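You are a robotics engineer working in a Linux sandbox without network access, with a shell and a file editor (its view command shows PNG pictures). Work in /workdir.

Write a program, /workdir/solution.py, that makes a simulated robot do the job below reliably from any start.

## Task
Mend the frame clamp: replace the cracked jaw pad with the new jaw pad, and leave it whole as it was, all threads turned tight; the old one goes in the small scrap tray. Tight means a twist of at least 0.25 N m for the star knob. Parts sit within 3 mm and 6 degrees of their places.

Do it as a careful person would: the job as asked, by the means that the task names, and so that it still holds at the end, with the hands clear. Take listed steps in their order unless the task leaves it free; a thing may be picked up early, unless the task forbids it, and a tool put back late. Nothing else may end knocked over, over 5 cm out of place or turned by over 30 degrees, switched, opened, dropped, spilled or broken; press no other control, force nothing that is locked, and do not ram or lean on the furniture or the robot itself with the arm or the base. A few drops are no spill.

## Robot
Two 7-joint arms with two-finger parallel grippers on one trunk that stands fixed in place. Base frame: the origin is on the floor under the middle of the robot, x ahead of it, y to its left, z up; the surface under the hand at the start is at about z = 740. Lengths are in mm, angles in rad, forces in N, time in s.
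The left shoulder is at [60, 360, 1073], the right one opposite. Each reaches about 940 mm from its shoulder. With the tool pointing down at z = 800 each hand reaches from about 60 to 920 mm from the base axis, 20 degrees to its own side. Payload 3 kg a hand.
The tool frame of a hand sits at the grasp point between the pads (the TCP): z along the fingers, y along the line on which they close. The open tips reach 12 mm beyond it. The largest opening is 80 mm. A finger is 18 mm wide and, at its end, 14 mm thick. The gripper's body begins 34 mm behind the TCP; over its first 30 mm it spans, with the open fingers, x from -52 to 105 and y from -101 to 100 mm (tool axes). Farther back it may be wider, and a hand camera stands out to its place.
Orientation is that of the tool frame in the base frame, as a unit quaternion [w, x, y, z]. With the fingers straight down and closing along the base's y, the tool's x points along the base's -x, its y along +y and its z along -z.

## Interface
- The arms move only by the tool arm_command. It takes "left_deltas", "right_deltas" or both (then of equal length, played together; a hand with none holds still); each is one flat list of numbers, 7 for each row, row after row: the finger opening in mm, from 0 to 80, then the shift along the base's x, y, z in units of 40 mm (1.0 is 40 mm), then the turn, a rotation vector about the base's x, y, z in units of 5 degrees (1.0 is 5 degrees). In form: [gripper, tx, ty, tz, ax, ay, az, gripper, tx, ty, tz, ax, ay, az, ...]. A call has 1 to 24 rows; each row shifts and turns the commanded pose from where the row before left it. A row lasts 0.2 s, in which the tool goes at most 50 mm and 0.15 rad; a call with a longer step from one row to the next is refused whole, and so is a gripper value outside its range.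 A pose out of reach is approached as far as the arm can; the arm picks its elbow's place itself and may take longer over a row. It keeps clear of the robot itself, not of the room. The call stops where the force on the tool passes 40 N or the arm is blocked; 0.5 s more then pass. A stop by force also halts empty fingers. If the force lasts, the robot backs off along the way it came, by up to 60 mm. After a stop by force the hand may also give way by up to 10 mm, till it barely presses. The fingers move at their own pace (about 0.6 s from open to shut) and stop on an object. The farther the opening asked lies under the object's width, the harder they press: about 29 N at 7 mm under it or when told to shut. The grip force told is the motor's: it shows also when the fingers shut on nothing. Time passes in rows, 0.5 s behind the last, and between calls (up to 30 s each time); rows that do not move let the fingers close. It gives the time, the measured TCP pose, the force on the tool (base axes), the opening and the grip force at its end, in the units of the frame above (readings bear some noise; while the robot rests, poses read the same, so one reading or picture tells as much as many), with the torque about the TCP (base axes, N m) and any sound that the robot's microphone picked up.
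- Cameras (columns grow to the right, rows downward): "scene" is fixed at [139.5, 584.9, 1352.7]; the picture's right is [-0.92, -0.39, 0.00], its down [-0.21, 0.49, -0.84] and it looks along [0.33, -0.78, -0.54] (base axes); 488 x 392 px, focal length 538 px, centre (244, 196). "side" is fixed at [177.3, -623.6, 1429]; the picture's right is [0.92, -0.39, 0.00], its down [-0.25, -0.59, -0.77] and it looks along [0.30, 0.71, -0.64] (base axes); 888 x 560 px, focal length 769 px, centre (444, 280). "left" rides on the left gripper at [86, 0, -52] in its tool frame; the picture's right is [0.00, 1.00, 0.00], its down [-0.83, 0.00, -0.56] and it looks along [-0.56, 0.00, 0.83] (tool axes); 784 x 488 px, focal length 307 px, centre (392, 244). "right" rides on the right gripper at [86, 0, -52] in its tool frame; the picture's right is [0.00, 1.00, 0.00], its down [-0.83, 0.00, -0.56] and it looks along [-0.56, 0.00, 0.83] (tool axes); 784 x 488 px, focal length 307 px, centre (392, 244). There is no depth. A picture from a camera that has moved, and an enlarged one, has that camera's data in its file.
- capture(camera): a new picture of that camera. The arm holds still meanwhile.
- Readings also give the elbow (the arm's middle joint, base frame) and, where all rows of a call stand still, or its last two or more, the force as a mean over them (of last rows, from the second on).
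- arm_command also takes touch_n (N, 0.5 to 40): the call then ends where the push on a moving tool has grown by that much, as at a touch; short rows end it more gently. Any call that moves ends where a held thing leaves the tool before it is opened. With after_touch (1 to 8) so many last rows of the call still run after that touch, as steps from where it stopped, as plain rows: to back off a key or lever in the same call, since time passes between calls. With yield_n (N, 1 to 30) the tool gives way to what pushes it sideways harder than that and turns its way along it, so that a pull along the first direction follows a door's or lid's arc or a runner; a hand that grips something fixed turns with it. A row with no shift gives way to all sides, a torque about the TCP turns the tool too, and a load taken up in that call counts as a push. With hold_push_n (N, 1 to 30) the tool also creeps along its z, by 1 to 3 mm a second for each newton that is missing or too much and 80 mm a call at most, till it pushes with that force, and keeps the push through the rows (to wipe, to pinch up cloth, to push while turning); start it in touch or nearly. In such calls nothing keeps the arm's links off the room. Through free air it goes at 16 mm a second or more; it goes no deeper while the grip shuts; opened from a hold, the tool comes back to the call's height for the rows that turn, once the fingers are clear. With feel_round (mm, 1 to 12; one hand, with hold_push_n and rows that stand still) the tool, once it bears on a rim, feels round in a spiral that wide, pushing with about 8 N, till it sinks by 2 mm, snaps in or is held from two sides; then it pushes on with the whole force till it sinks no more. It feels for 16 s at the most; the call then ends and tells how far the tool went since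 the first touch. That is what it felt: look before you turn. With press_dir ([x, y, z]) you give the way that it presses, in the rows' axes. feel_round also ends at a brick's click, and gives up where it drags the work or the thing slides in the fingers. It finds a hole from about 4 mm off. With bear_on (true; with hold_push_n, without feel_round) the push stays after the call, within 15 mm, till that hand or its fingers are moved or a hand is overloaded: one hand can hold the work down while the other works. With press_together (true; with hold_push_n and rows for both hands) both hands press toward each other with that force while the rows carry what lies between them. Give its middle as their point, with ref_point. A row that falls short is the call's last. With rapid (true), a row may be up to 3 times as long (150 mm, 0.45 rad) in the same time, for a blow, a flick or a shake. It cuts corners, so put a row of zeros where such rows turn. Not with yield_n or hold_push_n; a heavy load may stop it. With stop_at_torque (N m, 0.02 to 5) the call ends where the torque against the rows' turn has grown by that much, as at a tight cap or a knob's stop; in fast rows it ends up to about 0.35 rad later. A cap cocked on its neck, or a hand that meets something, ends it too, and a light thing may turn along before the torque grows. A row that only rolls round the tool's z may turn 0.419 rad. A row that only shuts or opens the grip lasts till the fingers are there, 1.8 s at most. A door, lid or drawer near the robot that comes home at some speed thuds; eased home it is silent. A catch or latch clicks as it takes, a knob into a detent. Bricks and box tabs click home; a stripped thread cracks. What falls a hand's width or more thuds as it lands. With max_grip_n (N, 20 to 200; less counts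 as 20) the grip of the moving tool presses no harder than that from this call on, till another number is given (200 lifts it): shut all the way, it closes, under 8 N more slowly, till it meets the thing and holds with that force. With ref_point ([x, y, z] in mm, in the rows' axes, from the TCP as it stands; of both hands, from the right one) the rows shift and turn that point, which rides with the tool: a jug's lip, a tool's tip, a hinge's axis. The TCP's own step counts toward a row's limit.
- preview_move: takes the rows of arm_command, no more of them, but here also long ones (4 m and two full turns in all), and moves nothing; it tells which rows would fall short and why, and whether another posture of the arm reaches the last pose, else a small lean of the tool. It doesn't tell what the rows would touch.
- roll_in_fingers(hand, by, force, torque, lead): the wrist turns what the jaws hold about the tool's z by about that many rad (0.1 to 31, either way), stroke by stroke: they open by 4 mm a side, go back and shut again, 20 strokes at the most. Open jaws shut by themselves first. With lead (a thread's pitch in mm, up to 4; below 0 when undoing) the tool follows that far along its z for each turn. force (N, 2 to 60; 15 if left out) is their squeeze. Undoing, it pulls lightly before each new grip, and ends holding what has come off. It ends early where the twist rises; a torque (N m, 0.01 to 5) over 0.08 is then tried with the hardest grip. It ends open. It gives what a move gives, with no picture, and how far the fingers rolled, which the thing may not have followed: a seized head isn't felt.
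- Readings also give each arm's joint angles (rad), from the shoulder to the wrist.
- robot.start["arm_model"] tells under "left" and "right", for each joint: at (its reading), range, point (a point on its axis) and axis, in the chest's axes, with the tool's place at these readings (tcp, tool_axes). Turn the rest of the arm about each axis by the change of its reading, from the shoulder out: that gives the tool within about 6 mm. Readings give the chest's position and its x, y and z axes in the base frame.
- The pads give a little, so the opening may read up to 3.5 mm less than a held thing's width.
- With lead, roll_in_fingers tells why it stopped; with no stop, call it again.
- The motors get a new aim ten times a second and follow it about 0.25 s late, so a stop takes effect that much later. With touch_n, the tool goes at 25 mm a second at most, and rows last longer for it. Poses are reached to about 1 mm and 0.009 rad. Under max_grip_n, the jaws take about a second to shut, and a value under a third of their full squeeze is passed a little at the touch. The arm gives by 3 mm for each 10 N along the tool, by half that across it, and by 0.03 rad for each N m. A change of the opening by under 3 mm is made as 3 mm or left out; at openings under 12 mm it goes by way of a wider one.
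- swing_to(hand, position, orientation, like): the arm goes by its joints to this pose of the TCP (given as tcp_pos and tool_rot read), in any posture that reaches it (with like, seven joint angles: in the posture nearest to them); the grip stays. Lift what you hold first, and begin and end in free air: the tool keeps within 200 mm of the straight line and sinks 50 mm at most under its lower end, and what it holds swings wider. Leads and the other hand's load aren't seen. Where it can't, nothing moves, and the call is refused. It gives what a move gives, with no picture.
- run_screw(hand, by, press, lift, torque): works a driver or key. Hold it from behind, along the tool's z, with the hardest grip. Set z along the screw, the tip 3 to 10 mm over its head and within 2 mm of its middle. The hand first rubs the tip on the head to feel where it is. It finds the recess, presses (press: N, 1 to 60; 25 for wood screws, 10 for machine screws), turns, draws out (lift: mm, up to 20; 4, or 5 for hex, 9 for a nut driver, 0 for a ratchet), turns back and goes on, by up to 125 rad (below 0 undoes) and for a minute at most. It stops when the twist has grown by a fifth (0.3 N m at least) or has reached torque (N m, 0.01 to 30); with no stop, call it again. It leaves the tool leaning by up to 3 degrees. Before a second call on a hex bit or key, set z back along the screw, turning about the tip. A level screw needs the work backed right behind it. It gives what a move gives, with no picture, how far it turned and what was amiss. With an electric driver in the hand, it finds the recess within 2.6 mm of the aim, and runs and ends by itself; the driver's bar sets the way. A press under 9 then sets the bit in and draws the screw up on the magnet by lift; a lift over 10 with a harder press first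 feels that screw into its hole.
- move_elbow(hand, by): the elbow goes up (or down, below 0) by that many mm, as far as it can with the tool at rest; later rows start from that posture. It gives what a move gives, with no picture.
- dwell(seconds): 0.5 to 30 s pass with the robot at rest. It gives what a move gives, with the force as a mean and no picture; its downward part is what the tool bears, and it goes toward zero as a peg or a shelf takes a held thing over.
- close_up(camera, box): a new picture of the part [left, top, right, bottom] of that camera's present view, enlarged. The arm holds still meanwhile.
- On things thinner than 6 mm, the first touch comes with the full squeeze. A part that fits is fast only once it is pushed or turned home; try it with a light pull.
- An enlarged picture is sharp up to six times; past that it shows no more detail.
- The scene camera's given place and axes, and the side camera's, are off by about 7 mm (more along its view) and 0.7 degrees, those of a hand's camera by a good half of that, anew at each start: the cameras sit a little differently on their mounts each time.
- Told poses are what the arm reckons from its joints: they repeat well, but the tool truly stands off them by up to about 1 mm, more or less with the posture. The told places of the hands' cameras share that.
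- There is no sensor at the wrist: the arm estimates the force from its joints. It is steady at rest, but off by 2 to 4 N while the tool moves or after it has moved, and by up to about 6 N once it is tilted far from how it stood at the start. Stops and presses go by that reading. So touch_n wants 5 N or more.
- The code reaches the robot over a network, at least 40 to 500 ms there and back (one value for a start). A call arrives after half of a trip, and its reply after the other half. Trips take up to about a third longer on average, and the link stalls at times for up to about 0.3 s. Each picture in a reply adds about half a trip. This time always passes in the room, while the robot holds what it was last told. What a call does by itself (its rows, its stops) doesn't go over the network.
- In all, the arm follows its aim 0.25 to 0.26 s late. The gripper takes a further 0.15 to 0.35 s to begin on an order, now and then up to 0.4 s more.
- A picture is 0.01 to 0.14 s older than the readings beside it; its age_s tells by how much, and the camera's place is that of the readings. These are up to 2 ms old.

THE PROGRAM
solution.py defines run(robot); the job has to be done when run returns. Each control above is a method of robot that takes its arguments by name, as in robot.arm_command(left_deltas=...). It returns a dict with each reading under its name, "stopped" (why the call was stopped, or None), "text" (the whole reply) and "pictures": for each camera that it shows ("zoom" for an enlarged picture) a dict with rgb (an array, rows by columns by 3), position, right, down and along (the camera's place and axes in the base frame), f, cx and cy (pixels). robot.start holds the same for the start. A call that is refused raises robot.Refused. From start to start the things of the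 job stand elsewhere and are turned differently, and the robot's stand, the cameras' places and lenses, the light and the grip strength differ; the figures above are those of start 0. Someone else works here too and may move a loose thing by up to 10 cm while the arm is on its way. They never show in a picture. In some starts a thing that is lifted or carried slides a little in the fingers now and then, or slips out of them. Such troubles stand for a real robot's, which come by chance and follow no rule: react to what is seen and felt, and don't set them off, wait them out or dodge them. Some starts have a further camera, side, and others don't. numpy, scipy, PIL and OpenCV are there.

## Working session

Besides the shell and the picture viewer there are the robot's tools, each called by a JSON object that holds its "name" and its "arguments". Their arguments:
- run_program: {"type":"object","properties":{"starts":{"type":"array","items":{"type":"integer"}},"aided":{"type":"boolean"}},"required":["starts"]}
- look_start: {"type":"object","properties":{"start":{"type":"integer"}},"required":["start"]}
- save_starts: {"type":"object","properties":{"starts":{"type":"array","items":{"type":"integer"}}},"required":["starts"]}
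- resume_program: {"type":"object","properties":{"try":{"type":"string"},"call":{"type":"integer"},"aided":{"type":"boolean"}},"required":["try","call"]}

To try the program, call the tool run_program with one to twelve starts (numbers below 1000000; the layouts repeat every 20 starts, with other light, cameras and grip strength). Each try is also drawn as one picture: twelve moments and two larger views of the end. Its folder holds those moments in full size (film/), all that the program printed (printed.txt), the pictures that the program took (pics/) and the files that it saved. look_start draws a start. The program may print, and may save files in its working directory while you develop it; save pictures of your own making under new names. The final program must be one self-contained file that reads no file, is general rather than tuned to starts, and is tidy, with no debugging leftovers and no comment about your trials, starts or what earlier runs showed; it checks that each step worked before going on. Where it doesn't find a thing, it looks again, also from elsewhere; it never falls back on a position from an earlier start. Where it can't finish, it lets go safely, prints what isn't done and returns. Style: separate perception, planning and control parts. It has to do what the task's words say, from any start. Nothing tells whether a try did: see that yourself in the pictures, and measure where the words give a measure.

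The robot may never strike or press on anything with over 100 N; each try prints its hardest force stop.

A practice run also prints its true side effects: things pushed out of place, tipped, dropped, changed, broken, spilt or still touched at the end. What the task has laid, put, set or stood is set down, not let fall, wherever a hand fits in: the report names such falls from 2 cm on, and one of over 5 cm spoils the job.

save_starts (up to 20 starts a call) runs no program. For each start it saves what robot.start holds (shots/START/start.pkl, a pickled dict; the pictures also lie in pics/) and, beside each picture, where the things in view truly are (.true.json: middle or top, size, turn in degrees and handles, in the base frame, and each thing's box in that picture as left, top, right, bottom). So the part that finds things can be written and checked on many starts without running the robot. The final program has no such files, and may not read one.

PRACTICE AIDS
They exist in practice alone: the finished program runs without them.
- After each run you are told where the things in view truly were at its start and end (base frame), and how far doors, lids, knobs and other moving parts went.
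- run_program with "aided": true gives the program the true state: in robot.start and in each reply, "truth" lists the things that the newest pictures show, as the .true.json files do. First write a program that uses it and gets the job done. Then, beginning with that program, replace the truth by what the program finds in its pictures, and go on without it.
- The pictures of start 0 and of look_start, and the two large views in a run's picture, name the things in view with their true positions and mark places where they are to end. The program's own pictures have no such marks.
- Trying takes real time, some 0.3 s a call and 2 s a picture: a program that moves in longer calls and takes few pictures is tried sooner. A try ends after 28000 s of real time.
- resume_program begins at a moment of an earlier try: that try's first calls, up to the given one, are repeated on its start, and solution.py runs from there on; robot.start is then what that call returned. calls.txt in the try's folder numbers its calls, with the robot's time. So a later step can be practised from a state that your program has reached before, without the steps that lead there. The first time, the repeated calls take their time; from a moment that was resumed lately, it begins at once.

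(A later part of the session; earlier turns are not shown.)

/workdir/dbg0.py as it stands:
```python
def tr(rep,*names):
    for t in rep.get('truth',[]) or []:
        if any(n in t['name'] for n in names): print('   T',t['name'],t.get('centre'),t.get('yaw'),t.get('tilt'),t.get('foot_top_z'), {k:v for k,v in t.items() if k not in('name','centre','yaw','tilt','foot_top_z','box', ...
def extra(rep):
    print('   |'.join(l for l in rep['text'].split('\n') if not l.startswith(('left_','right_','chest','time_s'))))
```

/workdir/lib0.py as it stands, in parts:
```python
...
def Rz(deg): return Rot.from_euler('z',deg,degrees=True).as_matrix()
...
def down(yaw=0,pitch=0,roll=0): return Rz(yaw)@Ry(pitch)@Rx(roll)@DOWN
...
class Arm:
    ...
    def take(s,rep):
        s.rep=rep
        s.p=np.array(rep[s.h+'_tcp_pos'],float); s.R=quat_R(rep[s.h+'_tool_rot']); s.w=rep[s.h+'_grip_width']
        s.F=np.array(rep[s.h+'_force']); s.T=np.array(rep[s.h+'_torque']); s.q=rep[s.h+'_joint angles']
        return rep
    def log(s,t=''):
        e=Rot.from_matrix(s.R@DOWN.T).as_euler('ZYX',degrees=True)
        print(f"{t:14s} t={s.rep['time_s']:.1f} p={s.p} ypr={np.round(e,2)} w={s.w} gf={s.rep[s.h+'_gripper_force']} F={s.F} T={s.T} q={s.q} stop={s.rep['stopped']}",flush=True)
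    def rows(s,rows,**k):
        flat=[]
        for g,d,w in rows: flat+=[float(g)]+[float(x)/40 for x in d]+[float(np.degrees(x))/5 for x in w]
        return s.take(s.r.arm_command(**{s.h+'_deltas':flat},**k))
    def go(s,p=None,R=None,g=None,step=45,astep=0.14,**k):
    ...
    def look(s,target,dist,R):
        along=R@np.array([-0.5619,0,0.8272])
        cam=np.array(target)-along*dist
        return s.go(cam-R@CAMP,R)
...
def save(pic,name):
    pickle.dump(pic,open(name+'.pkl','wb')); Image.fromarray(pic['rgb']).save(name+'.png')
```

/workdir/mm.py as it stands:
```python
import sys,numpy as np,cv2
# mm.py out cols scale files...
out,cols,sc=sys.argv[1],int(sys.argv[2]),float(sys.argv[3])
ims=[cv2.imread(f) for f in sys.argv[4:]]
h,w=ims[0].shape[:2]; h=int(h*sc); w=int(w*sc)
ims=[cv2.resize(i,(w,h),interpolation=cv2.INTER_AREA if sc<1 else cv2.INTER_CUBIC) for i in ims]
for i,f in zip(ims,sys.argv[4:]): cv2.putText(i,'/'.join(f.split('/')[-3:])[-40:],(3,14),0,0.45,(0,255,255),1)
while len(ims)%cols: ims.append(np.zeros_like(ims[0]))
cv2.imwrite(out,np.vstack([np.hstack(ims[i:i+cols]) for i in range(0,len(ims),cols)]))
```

{"name": "resume_program", "arguments": {"try": "004_start0", "call": 28, "aided": true}}

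```text
start 0: the program ran to its end; ended at 335 s after 63 calls; force stops 0; side effects: none; picture: runs/006_start0/film.png
truly, at the start (base frame, mm): new jaw pad middle [386.0, 81.0, 764.0], turned -54.0 degrees; clamp upper jaw middle [490.0, -17.0, 810.0], turned -90.0 degrees; thrust washer middle [490.0, -31.0, 822.0], turned -90.0 degrees; star knob middle [489.0, -31.0, 839.0], turned -90.0 degrees; cracked jaw pad middle [490.0, 20.0, 784.0], turned -90.0 degrees; clamp scrap top [520.0, -235.0, 753.0], turned -90.0 degrees; small scrap tray middle [520.0, -235.0, 763.0], turned -90.0 degrees; clamp lower jaw middle [490.0, -53.0, 792.0], turned -90.0 degrees; frame clamp kit board middle [445.0, -30.0, 751.0], turned -90.0 degrees; frame clamp leaflet middle [777.0, -75.0, 873.0], turned -92.0 degrees; green crew t-shirt middle [644.0, 509.0, 797.0], its own corners (two of the hem, then the upper outer ends) [[553.0, 545.0, 746.0], [592.0, 515.0, 745.0], [537.0, 420.0, 754.0], [555.0, 480.0, 745.0]], the middle of its top edge [682.0, 504.0, 841.0], 11% lying open; folded green t-shirt middle [674.0, -544.0, 769.0], turned -89.0 degrees; folded green t-shirt middle [691.0, -539.0, 749.0], turned -91.0 degrees; shirt basket middle [640.0, 510.0, 762.0], turned 90.0 degrees
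truly, at the end (base frame, mm): new jaw pad middle [386.0, 81.0, 764.0], turned -54.0 degrees; clamp upper jaw middle [500.0, 170.0, 758.0], turned -92.0 degrees; thrust washer middle [370.0, -30.0, 752.0], turned 179.0 degrees; star knob middle [400.0, 179.0, 763.0], turned 0.0 degrees; cracked jaw pad middle [490.0, 20.0, 784.0], turned -90.0 degrees; clamp scrap top [520.0, -235.0, 753.0], turned -90.0 degrees; clamp lower jaw middle [490.0, -52.0, 792.0], turned -90.0 degrees; frame clamp kit board middle [445.0, -30.0, 751.0], turned -90.0 degrees; small scrap tray middle [520.0, -235.0, 763.0], turned -90.0 degrees; frame clamp leaflet middle [777.0, -75.0, 873.0], turned -92.0 degrees; folded green t-shirt middle [674.0, -544.0, 769.0], turned -89.0 degrees; folded green t-shirt middle [691.0, -539.0, 749.0], turned -91.0 degrees
e tool got
washer_a ['stopped', 'text', '3.02 times; it has an f, cx and cy of its own', 'truth', 'pictures']
   T thrust washer [370.0, -30.0, 752.0] 179.0 0 [749.0, 755.0] {}
at jaw         t=297.1 p=[491.2 -16.7 812. ] ypr=[87.89  0.    0.16] w=62.6 gf=0.0 F=[-1.6 -0.4  0.4] T=[ 0.03 -0.18  0.06] q=[1.443, 0.656, -0.71, 2.084, 0.71, 0.66, 1.782] stop=None
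jaw            t=299.0 p=[491.4 -16.7 811.9] ypr=[88.38  0.    0.16] w=43.9 gf=29.0 F=[-1.6 -0.9  0.2] T=[ 0.18 -0.07  0.04] q=[1.443, 0.658, -0.71, 2.084, 0.712, 0.66, 1.785] stop=None
jaw_held0 ['stopped', 'text', 'taken', 'truth', 'pictures']
jaw up         t=302.2 p=[491.1 -16.6 857.6] ypr=[88.22  0.    0.16] w=43.9 gf=29.1 F=[ 0.  -1.  -2.4] T=[ 0.11 -0.06  0.03] q=[1.504, 0.562, -0.792, 2.105, 0.616, 0.721, 1.847] stop=None
jaw_held ['stopped', 'text', 'taken', 'truth', 'pictures']
   T new jaw pad [386.0, 81.0, 764.0] -54.0 0 [749.0, 779.0] {}
   T clamp upper jaw [490.0, -16.0, 856.0] -92.0 2 [845.0, 867.0] {}
   T cracked jaw pad [490.0, 20.0, 784.0] -90.0 0 [769.0, 799.0] {}
   T clamp lower jaw [490.0, -52.0, 792.0] -90.0 0 [749.0, 835.0] {}
jaw down       t=307.9 p=[500.5 170.3 761.5] ypr=[ 8.838e+01 -8.000e-02 -8.000e-02] w=43.9 gf=29.3 F=[-2.4 -0.9  0.3] T=[ 0.21 -0.26 -0.06] q=[1.155, 0.6, -0.62, 2.356, 0.901, 0.429, 1.311] stop=stopped in row 7 (left hand): the force on the tool changed by as much as was asked; the commanded pose now lies on the row's line, as far along as the tool got
jaw_a ['stopped', 'text', '3.02 times; it has an f, cx and cy of its own', 'truth', 'pictures']
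   T new jaw pad [386.0, 81.0, 764.0] -54.0 0 [749.0, 779.0] {}
   T clamp upper jaw [500.0, 170.0, 758.0] -92.0 0 [749.0, 767.0] {}
   T cracked jaw pad [490.0, 20.0, 784.0] -90.0 0 [769.0, 799.0] {}
   T clamp lower jaw [490.0, -52.0, 792.0] -90.0 0 [749.0, 835.0] {}
low_a ['stopped', 'text', '3.02 times; it has an f, cx and cy of its own', 'truth', 'pictures']
low_b ['stopped', 'text', '3.02 times; it has an f, cx and cy of its own', 'truth', 'pictures']
low_c ['stopped', 'text', '3.02 times; it has an f, cx and cy of its own', 'truth', 'pictures']
low_d ['stopped', 'text', '3.02 times; it has an f, cx and cy of its own', 'truth', 'pictures']
   T new jaw pad [386.0, 81.0, 764.0] -54.0 0 [749.0, 779.0] {}
   T clamp upper jaw [500.0, 170.0, 758.0] -92.0 0 [749.0, 767.0] {}
   T cracked jaw pad [490.0, 20.0, 784.0] -90.0 0 [769.0, 799.0] {}
   T clamp lower jaw [490.0, -52.0, 792.0] -90.0 0 [749.0, 835.0] {}
```

```bash
cd /workdir; R=runs/006_start0; grep -E "^(knob|touch|washer|tilt)" $R/printed.txt | grep -v "\['stopped" | cut -c1-190; python3 mm.py v/a.png 2 1 $R/hand_side.png $R/hand_back.png $R/under.png $R/washer_held0.png;  python3 mm.py v/b.png 2 1 $R/low_a.png $R/low_b.png $R/low_c.png $R/low_d.png; python3 mm.py v/c.png 2 1 $R/knob_a.png $R/washer_held.png $R/jaw_held.png $R/jaw_a.png
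```

```text
tilt           t=250.2 p=[478.5 119.5 979.9] ypr=[-4.100e-01  1.000e-02 -6.468e+01] w=45.9 gf=28.3 F=[-2.3 -1.1  0.5] T=[0.15 0.32 0.32] q=[1.789, -1.07, -1.59, 2.649, 0.18, 0.305, -0.089] s
knob down      t=261.4 p=[400.2 179.4 767. ] ypr=[ 0.11  0.11 -0.23] w=45.9 gf=28.4 F=[-2.  -1.9 -0.5] T=[ 0.17 -0.23  0.02] q=[0.998, 0.358, -0.344, 2.672, 0.766, 0.178, -0.082] stop=stoppe
touch jaw      t=274.7 p=[490.9 -31.  831.4] ypr=[90.16 -0.4  -0.41] w=44.9 gf=0.0 F=[-1.2 -1.2  1. ] T=[ 0.18 -0.09  0.05] q=[1.47, 0.632, -0.731, 2.063, 0.651, 0.689, 1.885] stop=stopped i
washer         t=277.8 p=[489.9 -31.3 832.4] ypr=[90.16 -0.4  -0.24] w=28.6 gf=28.9 F=[-1.4 -1.2  0. ] T=[ 0.11 -0.05  0.  ] q=[1.473, 0.628, -0.733, 2.065, 0.649, 0.691, 1.887] stop=None
washer up      t=279.4 p=[489.4 -31.6 861.8] ypr=[90.16 -0.4  -0.24] w=28.6 gf=28.8 F=[-0.6 -1.7 -1. ] T=[ 0.36 -0.03 -0.07] q=[1.511, 0.569, -0.784, 2.077, 0.59, 0.731, 1.923] stop=None
washer down    t=286.4 p=[369.9 -29.8 762.3] ypr=[ 0.11  0.34 -0.11] w=28.6 gf=28.8 F=[-1.3  0.4 -0.5] T=[-0.02 -0.11  0.  ] q=[1.335, 0.532, -0.358, 2.335, 0.553, 0.354, 0.499] stop=stopped
```

View /workdir/v/a.png

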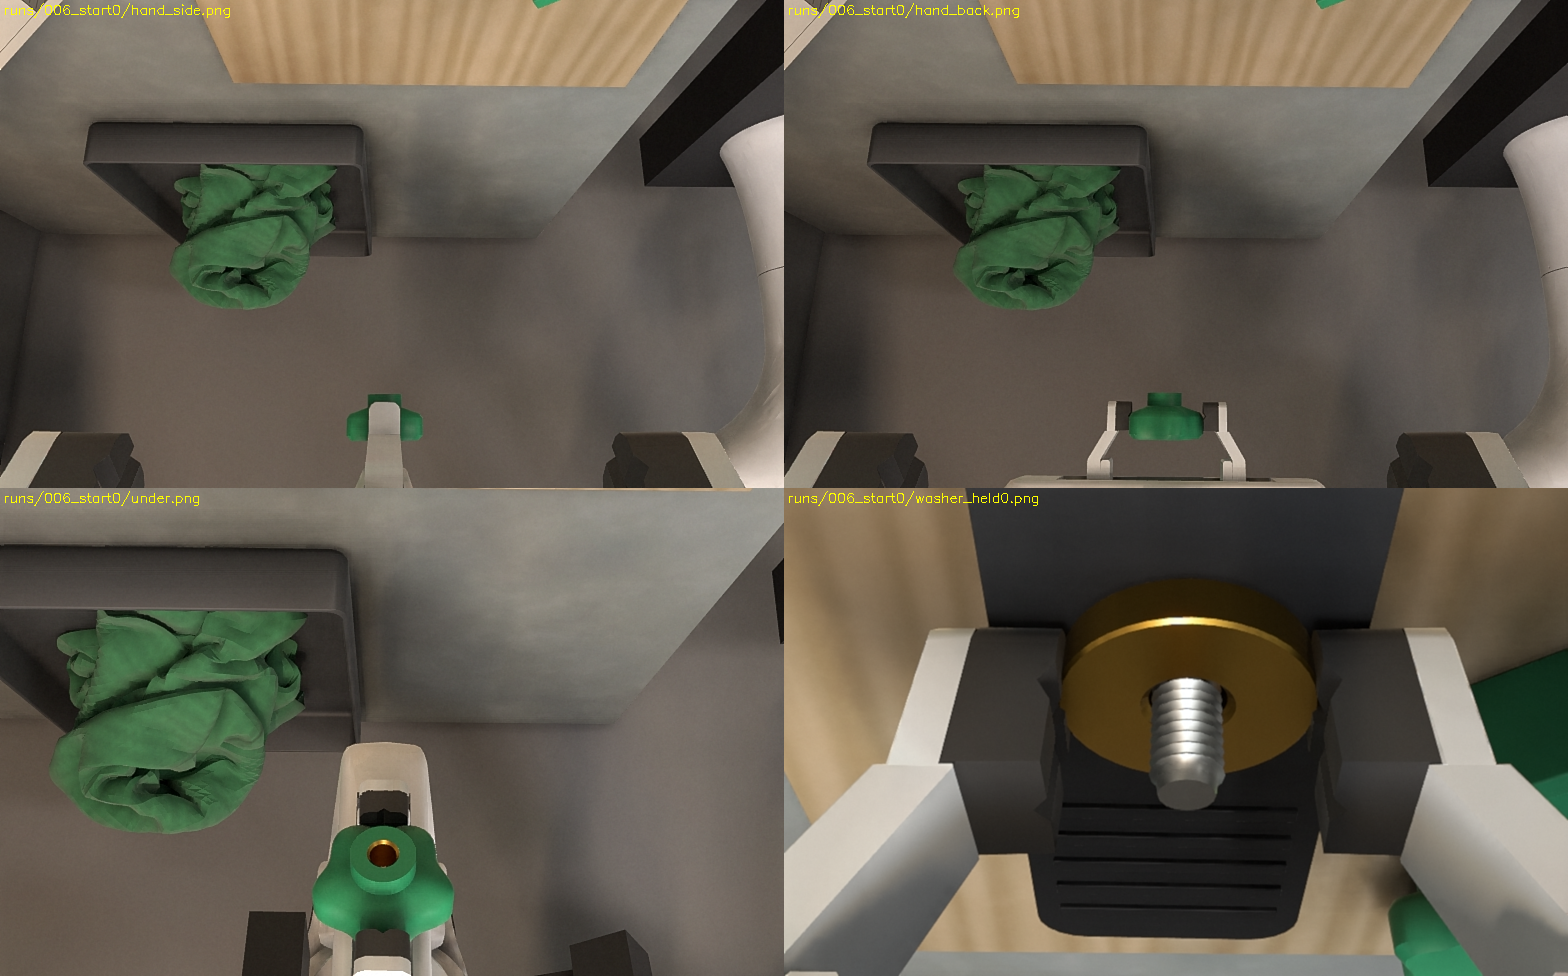

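View /workdir/v/b.png

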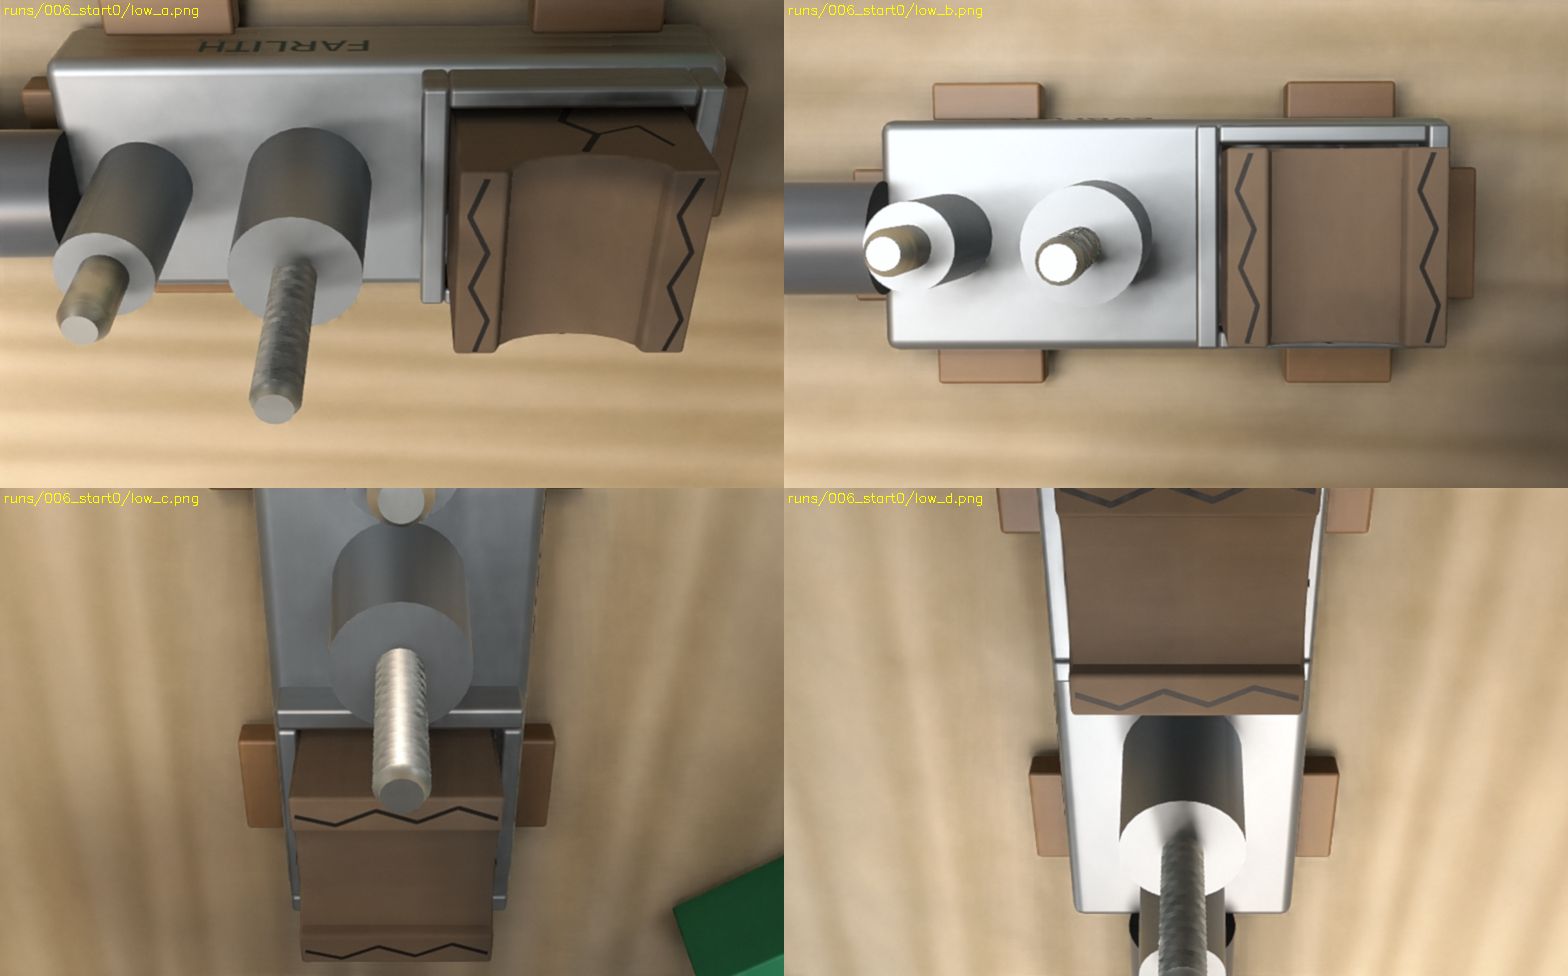

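View /workdir/v/c.png

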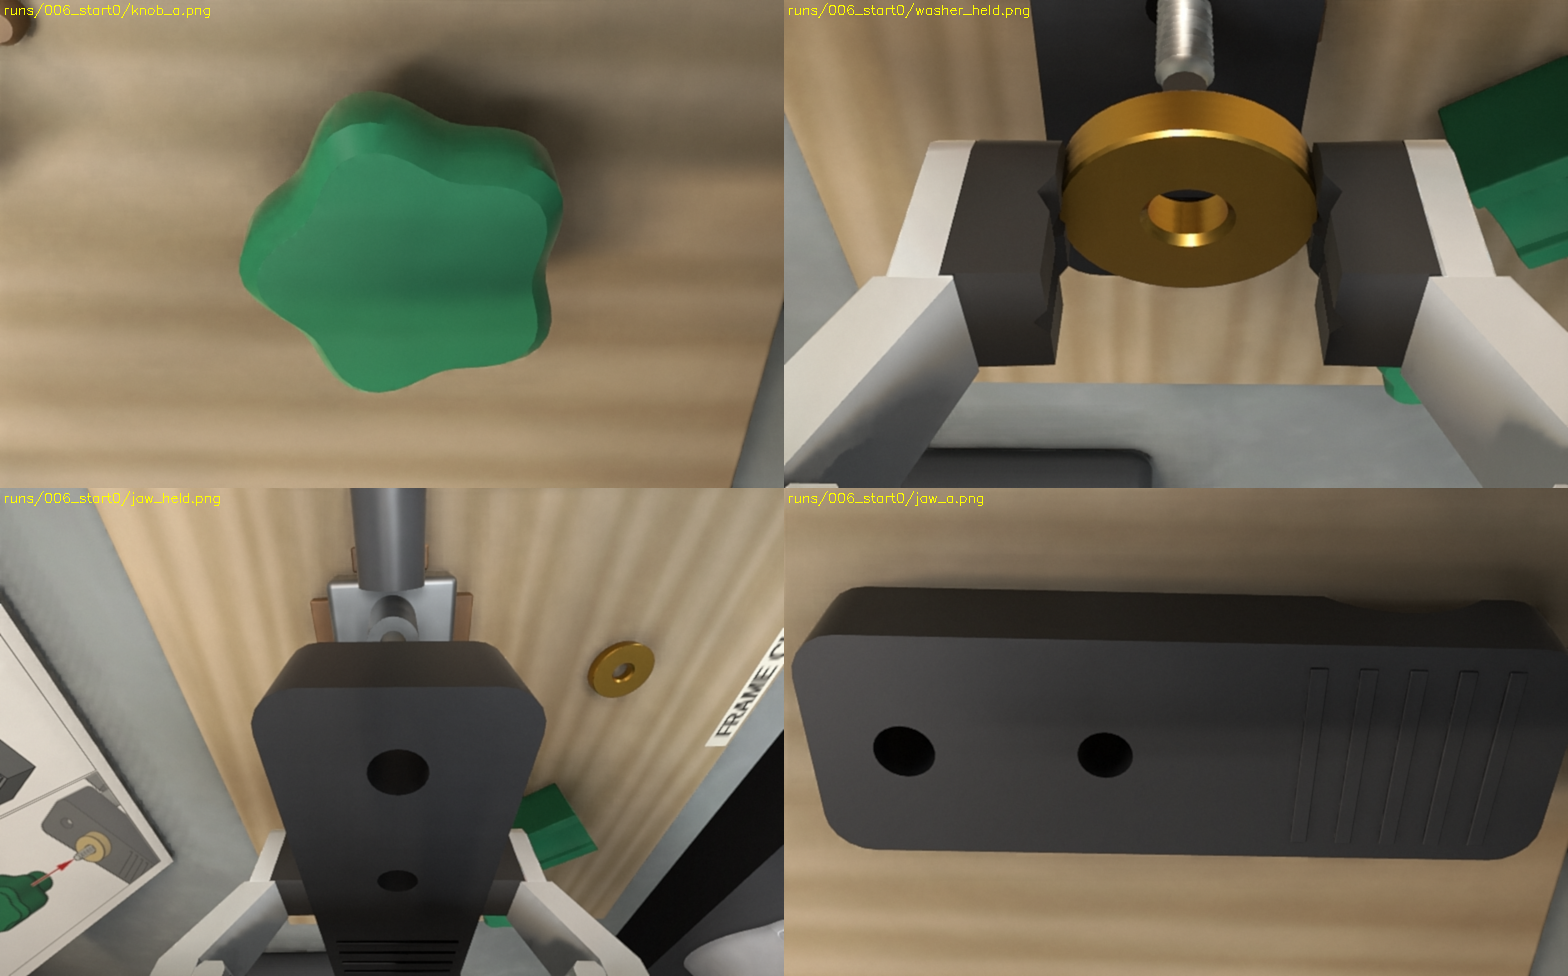

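```bash
cd /workdir; tail -2 runs/006_start0/calls.txt; cat >> dbg0.py <<'E'
def mkshot(robot):
    def shot(n,A,box=(262,164,522,324),cam=None):
        cam=cam or A.h
        rep=robot.close_up(camera=cam,box=list(box)) if box else robot.capture(camera=cam)
        z=dict(rep['pictures']['zoom' if box else cam]); z['tcp']=A.p; z['R']=A.R; z['w']=A.w; z['truth']=rep.get('truth'); z['hand']=A.h
        save(z,n); return rep
    return shot
E
cat > e5.py <<'E'
def run(robot):
    L=Arm(robot,'left'); R=Arm(robot,'right'); shot=mkshot(robot)
    HB=(242,288,542,474)
    L.go([490,20,830],down(-90),g=58); L.go([490,20,792],step=5,touch_n=8); L.log('at old')
    shot('hand_a',L,(360,150,640,330),'side')
    L.go(g=0); L.log('old'); shot('old_held0',L,HB)
    L.go(L.p+[0,0,20],step=3); L.log('old up'); L.go(L.p+[0,0,70]); rep=shot('old_held',L,HB); tr(rep,'jaw')
    L.go([520,-100,890],down(0)); L.go([520,-235,850]); L.go([520,-235,795]); L.go([520,-235,765],step=4,touch_n=6); L.log('old down'); L.go(g=55); L.go([520,-235,880]); rep=shot('tray',L,None); tr(rep,'crack')
    L.go([480,-10,900],down(0))
    L.look([490,0,790],180,down(0)); shot('emp_a',L)
    L.look([490,0,790],200,down(0,30)); shot('emp_b',L)
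    L.go([480,0,920],down(0))
    L.look([490,10,780],170,down(-90)); shot('emp_d',L)
    L.go([386,81,860],down(-54),g=58); L.go(); L.go([386,81,772],step=15,); L.go(g=0); L.log('new')
    L.go(L.p+[0,0,80]); rep=shot('new_held',L,HB); tr(rep,'new')
    L.go([490,20.3,850],down(-90)); L.go([490,20.3,812]); rep=shot('new_over',L,(242,250,542,474)); tr(rep,'new')
    L.go([490,20.3,785],step=2,touch_n=8); L.log('new in'); rep=shot('new_in',L,(242,250,542,474)); tr(rep,'new','lower')
    L.go(g=58); L.go([490,20,880]); rep=shot('new_set',L,None); tr(rep,'new','lower')
    L.go([500,170,860],down(88),g=62); L.go([500,170,763],step=15); L.go(g=0); L.log('jaw'); L.go([500,170,860],step=15); 
    L.go([490,-16.5,860],down(90)); L.go([490,-16.5,852]); rep=shot('jaw_over',L,None); tr(rep,'upper','lower')
    L.go([490,-16.5,805],step=3,touch_n=8); L.log('jaw in'); rep=shot('jaw_in',L,None); tr(rep,'upper','lower')
    L.go(g=62); L.go([490,-17,880])
    L.go([370,-30,880],down(0),g=45); L.go([370,-30,770]); L.go([370,-30,755],step=3,touch_n=6); L.go(L.p+[0,0,1]); L.go(g=0); L.log('washer'); L.go([370,-30,860])
    L.go([490,-30.5,860]); L.go([490,-30.5,852]); rep=shot('w_over',L,HB); tr(rep,'washer')
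    L.go([490,-30.5,825],step=3,touch_n=6); L.log('w in'); L.go(L.p+[0,0,1],g=45); L.go([490,-30,880]); rep=shot('w_set',L,None); tr(rep,'washer','upper')
    L.go([400,179,880],g=66); L.go([400,179,767],step=15); L.go(g=0); L.log('knob'); L.go([400,179,880]); L.go([490,-30.5,880]); L.go([490,-30.5,860]); rep=shot('k_over',L,HB); tr(rep,'knob')
    L.go([490,-30.5,840],step=2,touch_n=6); L.log('k on'); rep=shot('k_on',L,HB); tr(rep,'knob')
E
cat lib0.py dbg0.py e5.py > solution.py
```

```text
90 334.0 s arm_command
91 335.0 s arm_command
```

{"name": "resume_program", "arguments": {"try": "006_start0", "call": 91, "aided": true}}

```text
start 0: the program ran to its end; ended at 445 s after 70 calls; force stops 0; side effects: clamp knob is still touched; picture: runs/007_start0/film.png
truly, at the start (base frame, mm): new jaw pad middle [386.0, 81.0, 764.0], turned -54.0 degrees; clamp upper jaw middle [490.0, -17.0, 810.0], turned -90.0 degrees; thrust washer middle [490.0, -31.0, 822.0], turned -90.0 degrees; star knob middle [489.0, -31.0, 839.0], turned -90.0 degrees; cracked jaw pad middle [490.0, 20.0, 784.0], turned -90.0 degrees; clamp scrap top [520.0, -235.0, 753.0], turned -90.0 degrees; small scrap tray middle [520.0, -235.0, 763.0], turned -90.0 degrees; clamp lower jaw middle [490.0, -53.0, 792.0], turned -90.0 degrees; frame clamp kit board middle [445.0, -30.0, 751.0], turned -90.0 degrees; frame clamp leaflet middle [777.0, -75.0, 873.0], turned -92.0 degrees; green crew t-shirt middle [644.0, 509.0, 797.0], its own corners (two of the hem, then the upper outer ends) [[553.0, 545.0, 746.0], [592.0, 515.0, 745.0], [537.0, 420.0, 754.0], [555.0, 480.0, 745.0]], the middle of its top edge [682.0, 504.0, 841.0], 11% lying open; folded green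 t-shirt middle [674.0, -544.0, 769.0], turned -89.0 degrees; folded green t-shirt middle [691.0, -539.0, 749.0], turned -91.0 degrees; shirt basket middle [640.0, 510.0, 762.0], turned 90.0 degrees
truly, at the end (base frame, mm): new jaw pad middle [489.0, 20.0, 784.0], turned -90.0 degrees; clamp upper jaw middle [490.0, -17.0, 811.0], turned -91.0 degrees; thrust washer middle [489.0, -31.0, 823.0], turned 176.0 degrees; star knob middle [489.0, -31.0, 847.0], turned 0.0 degrees; cracked jaw pad middle [517.0, -235.0, 768.0], turned 0.0 degrees; clamp scrap top [520.0, -235.0, 753.0], turned -90.0 degrees; clamp lower jaw middle [489.0, -52.0, 793.0], turned -90.0 degrees; frame clamp kit board middle [445.0, -30.0, 751.0], turned -90.0 degrees; small scrap tray middle [520.0, -235.0, 763.0], turned -90.0 degrees; frame clamp leaflet middle [777.0, -75.0, 873.0], turned -92.0 degrees; folded green t-shirt middle [674.0, -544.0, 769.0], turned -89.0 degrees; folded green t-shirt middle [691.0, -539.0, 749.0], turned -91.0 degrees
e tool got
   T new jaw pad [489.0, 19.0, 792.0] -90.0 0 [777.0, 807.0] {}
   T clamp lower jaw [490.0, -52.0, 792.0] -90.0 0 [749.0, 835.0] {}
   T new jaw pad [489.0, 21.0, 788.0] -90.0 11 [769.0, 806.0] {}
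   T clamp lower jaw [490.0, -52.0, 792.0] -90.0 0 [749.0, 835.0] {}
jaw            t=396.6 p=[500.1 170.3 762.7] ypr=[ 8.806e+01  8.000e-02 -2.400e-01] w=43.9 gf=28.5 F=[-2.2 -1.5 -1.1] T=[ 0.29 -0.46  0.03] q=[1.299, 0.67, -0.752, 2.342, 1.051, 0.508, 1.215] stop=None
   T clamp upper jaw [489.0, -17.0, 844.0] -90.0 0 [835.0, 853.0] {}
   T clamp lower jaw [490.0, -52.0, 792.0] -90.0 0 [749.0, 835.0] {}
jaw in         t=406.6 p=[490.4 -16.4 817.8] ypr=[8.951e+01 8.000e-02 2.400e-01] w=43.9 gf=29.2 F=[-1.  -1.1  0.6] T=[ 0.12 -0.25  0.  ] q=[1.581, 0.73, -0.862, 2.073, 0.855, 0.742, 1.724] stop=stopped in row 14 (left hand): the force on the tool changed by as much as was asked; the commanded pose now lies on the row's line, as far along as the tool got
   T clamp upper jaw [490.0, -17.0, 810.0] -90.0 0 [801.0, 819.0] {}
   T clamp lower jaw [490.0, -52.0, 792.0] -90.0 0 [749.0, 835.0] {}
washer         t=419.5 p=[370.6 -29.8 762.6] ypr=[ 0.34 -0.34 -0.12] w=28.2 gf=29.3 F=[-1.2 -0.8 -0.8] T=[ 0.21 -0.17 -0.09] q=[1.506, 0.578, -0.506, 2.318, 0.735, 0.398, 0.384] stop=None
   T thrust washer [490.0, -31.0, 841.0] 179.0 0 [838.0, 844.0] {}
w in           t=427.0 p=[490.5 -30.2 847.1] ypr=[ 0.34 -0.34 -0.12] w=28.6 gf=29.4 F=[-1.2 -1.3 -0.6] T=[ 0.2  -0.13 -0.02] q=[1.417, 0.56, -0.681, 2.082, 0.555, 0.677, 0.375] stop=stopped in row 4 (left hand): the force on the tool changed by as much as was asked; the commanded pose now lies on the row's line, as far along as the tool got
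   T clamp upper jaw [490.0, -17.0, 810.0] -90.0 0 [801.0, 819.0] {}
   T thrust washer [489.0, -30.0, 822.0] 176.0 0 [819.0, 825.0] {}
knob           t=436.4 p=[400.5 179.6 766.8] ypr=[ 0.34 -0.34 -0.  ] w=45.9 gf=29.5 F=[-0.8 -0.7 -0.3] T=[ 0.18 -0.14  0.07] q=[1.183, 0.398, -0.492, 2.649, 0.948, 0.222, -0.204] stop=None
   T star knob [490.0, -29.0, 857.0] 0.0 0 [843.0, 871.0] {}
k on           t=444.0 p=[490.6 -31.2 851.7] ypr=[ 0.34 -0.34  0.23] w=45.9 gf=28.7 F=[ 0.6 -5.  -1. ] T=[ 0.6  -0.18 -0.01] q=[1.48, 0.579, -0.747, 2.075, 0.597, 0.707, 0.351] stop=stopped in row 7 (left hand): the force on the tool changed by as much as was asked; the commanded pose now lies on the row's line, as far along as the tool got
   T star knob [489.0, -31.0, 847.0] 0.0 1 [833.0, 861.0] {}
```

```bash
cd /workdir; R=runs/007_start0; head -32 $R/printed.txt | grep -v "T cl\|T cr" | cut -c1-150; python3 mm.py v/a.png 3 0.66 $R/hand_a.png $R/old_held0.png $R/emp_a.png $R/emp_b.png $R/emp_d.png $R/new_over.png $R/new_in.png $R/new_set.png $R/jaw_over.png $R/w_over.png $R/k_over.png $R/k_on.png
```

```text
at old         t=338.6 p=[490.3  19.3 791.2] ypr=[-8.968e+01 -8.000e-02  8.000e-02] w=59.2 gf=0.1 F=[-1.7 -0.9  0.7] T=[ 0.16 -0.19 -0.03] q=[1.107, 0
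old            t=341.2 p=[490.2  19.4 791.3] ypr=[-8.968e+01 -8.000e-02  8.000e-02] w=38.1 gf=28.5 F=[-1.7 -1.   1.2] T=[ 0.14 -0.21 -0.01] q=[1.107, 
old up         t=344.0 p=[490.2  19.8 812.3] ypr=[-8.968e+01 -8.000e-02  8.000e-02] w=38.1 gf=29.1 F=[-0.9 -0.6 -1.3] T=[ 0.07 -0.03 -0.08] q=[1.126, 
   T new jaw pad [386.0, 81.0, 764.0] -54.0 0 [749.0, 779.0] {}
old down       t=354.0 p=[ 519.5 -234.8  775.6] ypr=[-0.23  0.11  0.11] w=38.1 gf=29.0 F=[-0.5  0.  -0.1] T=[ 0.   -0.03  0.07] q=[1.269, 1.136, -0.54
new            t=375.4 p=[386.1  81.6 772.2] ypr=[-5.39e+01 -1.00e-01  5.00e-02] w=38.1 gf=28.6 F=[-1.7 -2.   0.7] T=[ 0.31 -0.25  0.08] q=[1.216, 0.4
   T new jaw pad [386.0, 81.0, 844.0] -54.0 0 [829.0, 859.0] {}
   T new jaw pad [489.0, 20.0, 804.0] -90.0 0 [788.0, 819.0] {}
new in         t=383.6 p=[490.1  19.7 800.4] ypr=[-8.984e+01  8.000e-02  2.400e-01] w=38.1 gf=28.9 F=[-2.1 -0.4  0.8] T=[ 0.17 -0.14  0.12] q=[1.114, 
   T new jaw pad [489.0, 19.0, 792.0] -90.0 0 [777.0, 807.0] {}
   T new jaw pad [489.0, 21.0, 788.0] -90.0 11 [769.0, 806.0] {}
jaw            t=396.6 p=[500.1 170.3 762.7] ypr=[ 8.806e+01  8.000e-02 -2.400e-01] w=43.9 gf=28.5 F=[-2.2 -1.5 -1.1] T=[ 0.29 -0.46  0.03] q=[1.299, 
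jaw in         t=406.6 p=[490.4 -16.4 817.8] ypr=[8.951e+01 8.000e-02 2.400e-01] w=43.9 gf=29.2 F=[-1.  -1.1  0.6] T=[ 0.12 -0.25  0.  ] q=[1.581, 0.7
washer         t=419.5 p=[370.6 -29.8 762.6] ypr=[ 0.34 -0.34 -0.12] w=28.2 gf=29.3 F=[-1.2 -0.8 -0.8] T=[ 0.21 -0.17 -0.09] q=[1.506, 0.578, -0.506, 
   T thrust washer [490.0, -31.0, 841.0] 179.0 0 [838.0, 844.0] {}
w in           t=427.0 p=[490.5 -30.2 847.1] ypr=[ 0.34 -0.34 -0.12] w=28.6 gf=29.4 F=[-1.2 -1.3 -0.6] T=[ 0.2  -0.13 -0.02] q=[1.417, 0.56, -0.681, 2
   T thrust washer [489.0, -30.0, 822.0] 176.0 0 [819.0, 825.0] {}
knob           t=436.4 p=[400.5 179.6 766.8] ypr=[ 0.34 -0.34 -0.  ] w=45.9 gf=29.5 F=[-0.8 -0.7 -0.3] T=[ 0.18 -0.14  0.07] q=[1.183, 0.398, -0.492, 
   T star knob [490.0, -29.0, 857.0] 0.0 0 [843.0, 871.0] {}
k on           t=444.0 p=[490.6 -31.2 851.7] ypr=[ 0.34 -0.34  0.23] w=45.9 gf=28.7 F=[ 0.6 -5.  -1. ] T=[ 0.6  -0.18 -0.01] q=[1.48, 0.579, -0.747, 2
   T star knob [489.0, -31.0, 847.0] 0.0 1 [833.0, 861.0] {}
```

View /workdir/v/a.png

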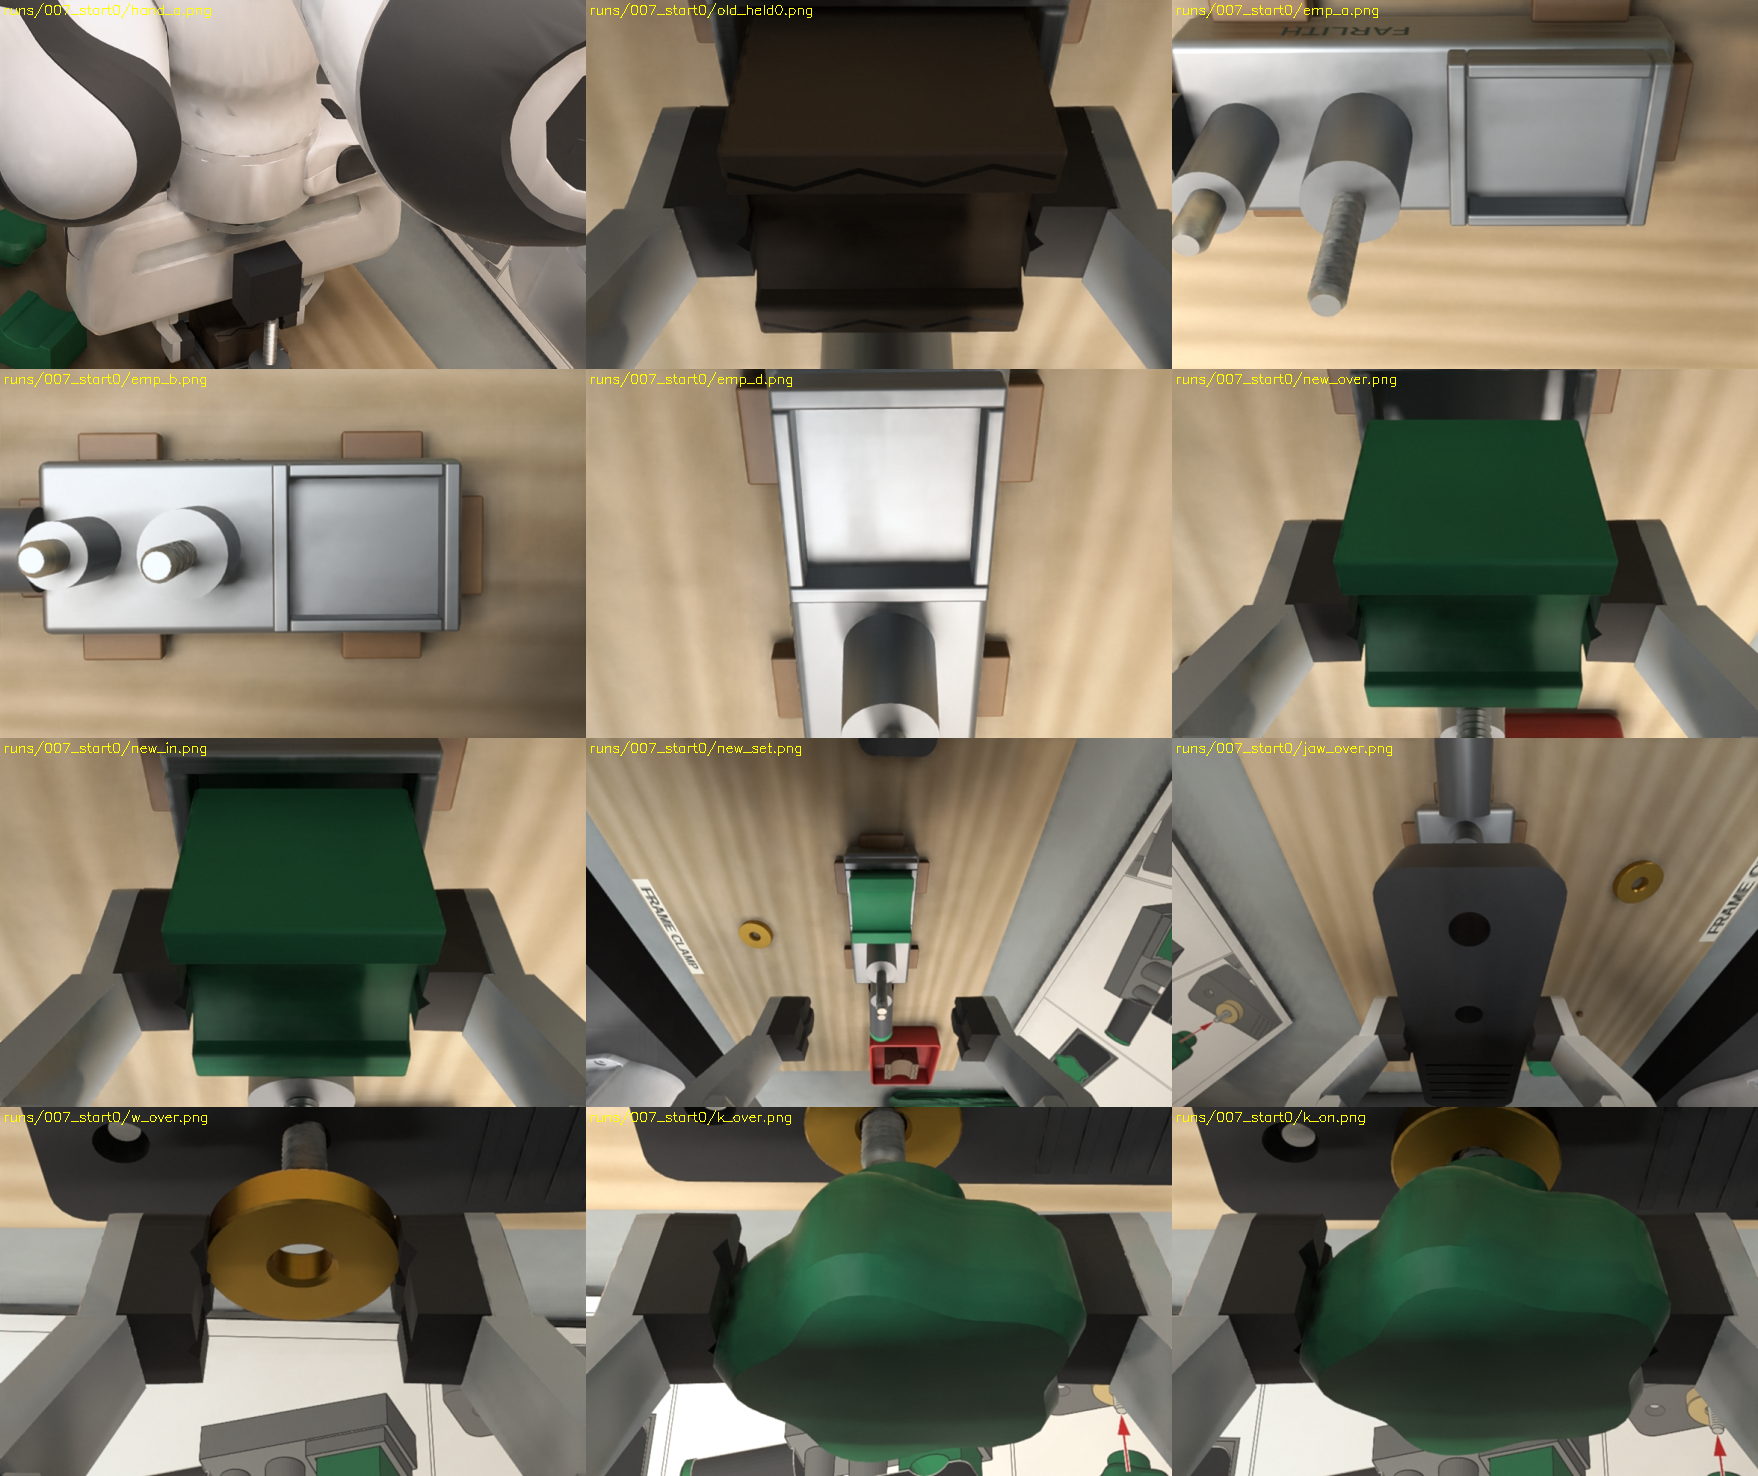

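```bash
cd /workdir; head -1 runs/007_start0/printed.txt; tail -1 runs/007_start0/calls.txt; cat > e6.py <<'E'
def run(robot):
    L=Arm(robot,'left'); R=Arm(robot,'right'); shot=mkshot(robot); L.g=0
    def T(): tr(robot.capture(camera='left'),'knob','lower')
    L.go(L.p+[0,-1.0,0]); L.log('centred'); T()
    # turn about the knob's axis
    ax=np.array([490,-30.6,0.])
    def stroke(deg,lead,step=24,**k):
        n=int(np.ceil(abs(deg)/step)); rows=[]; p=L.p.copy()
        for i in range(n):
            q=ax+Rz(deg/n)@(p-ax); q[2]=p[2]+lead*deg/n/360
            rows.append((L.g,q-p,np.array([0,0,np.radians(deg/n)]))); p=q
        rep=L.rows(rows,**k); return rep
    for kw in (dict(step=24),dict(step=24,rapid=True),dict(step=8.5)):
        try:
            rep=stroke(-72,1.25,**kw); L.log(str(kw)); T()
        except robot.Refused as e: print('refused',kw,e)
    L.go(L.p+[0,0,3]); L.log('pull'); T()
    L.go(L.p+[0,0,-3]); L.log('back'); T()
    L.go(g=62); L.go(g=62); T()
    L.go([490,-30.6,L.p[2]],down(0)); L.log('reset')
    for i in range(4):
        rep=L.take(robot.roll_in_fingers(hand='left',by=20,force=30,torque=0.45,lead=1.25)); L.log('roll'); extra(rep); T()
        if rep['stopped']: break
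    L.go([490,-31,900],g=70)
    for tgt in ([490,20,880],[490.5,20,880],[491,20,880],[491,20.3,880],[490,20,860]):
        for i in range(3):
            L.go(tgt); print(tgt,np.round(L.p-tgt,2))
    L.take(robot.dwell(seconds=2)); print(L.p)
    for i in range(3): L.go(); print(L.p)
E
cat lib0.py dbg0.py e6.py > solution.py
```

```text
at old         t=338.6 p=[490.3  19.3 791.2] ypr=[-8.968e+01 -8.000e-02  8.000e-02] w=59.2 gf=0.1 F=[-1.7 -0.9  0.7] T=[ 0.16 -0.19 -0.03] q=[1.107, 0.546, -0.398, 2.19, 0.449, 0.48, -1.208] stop=None
161 444.3 s close_up
```

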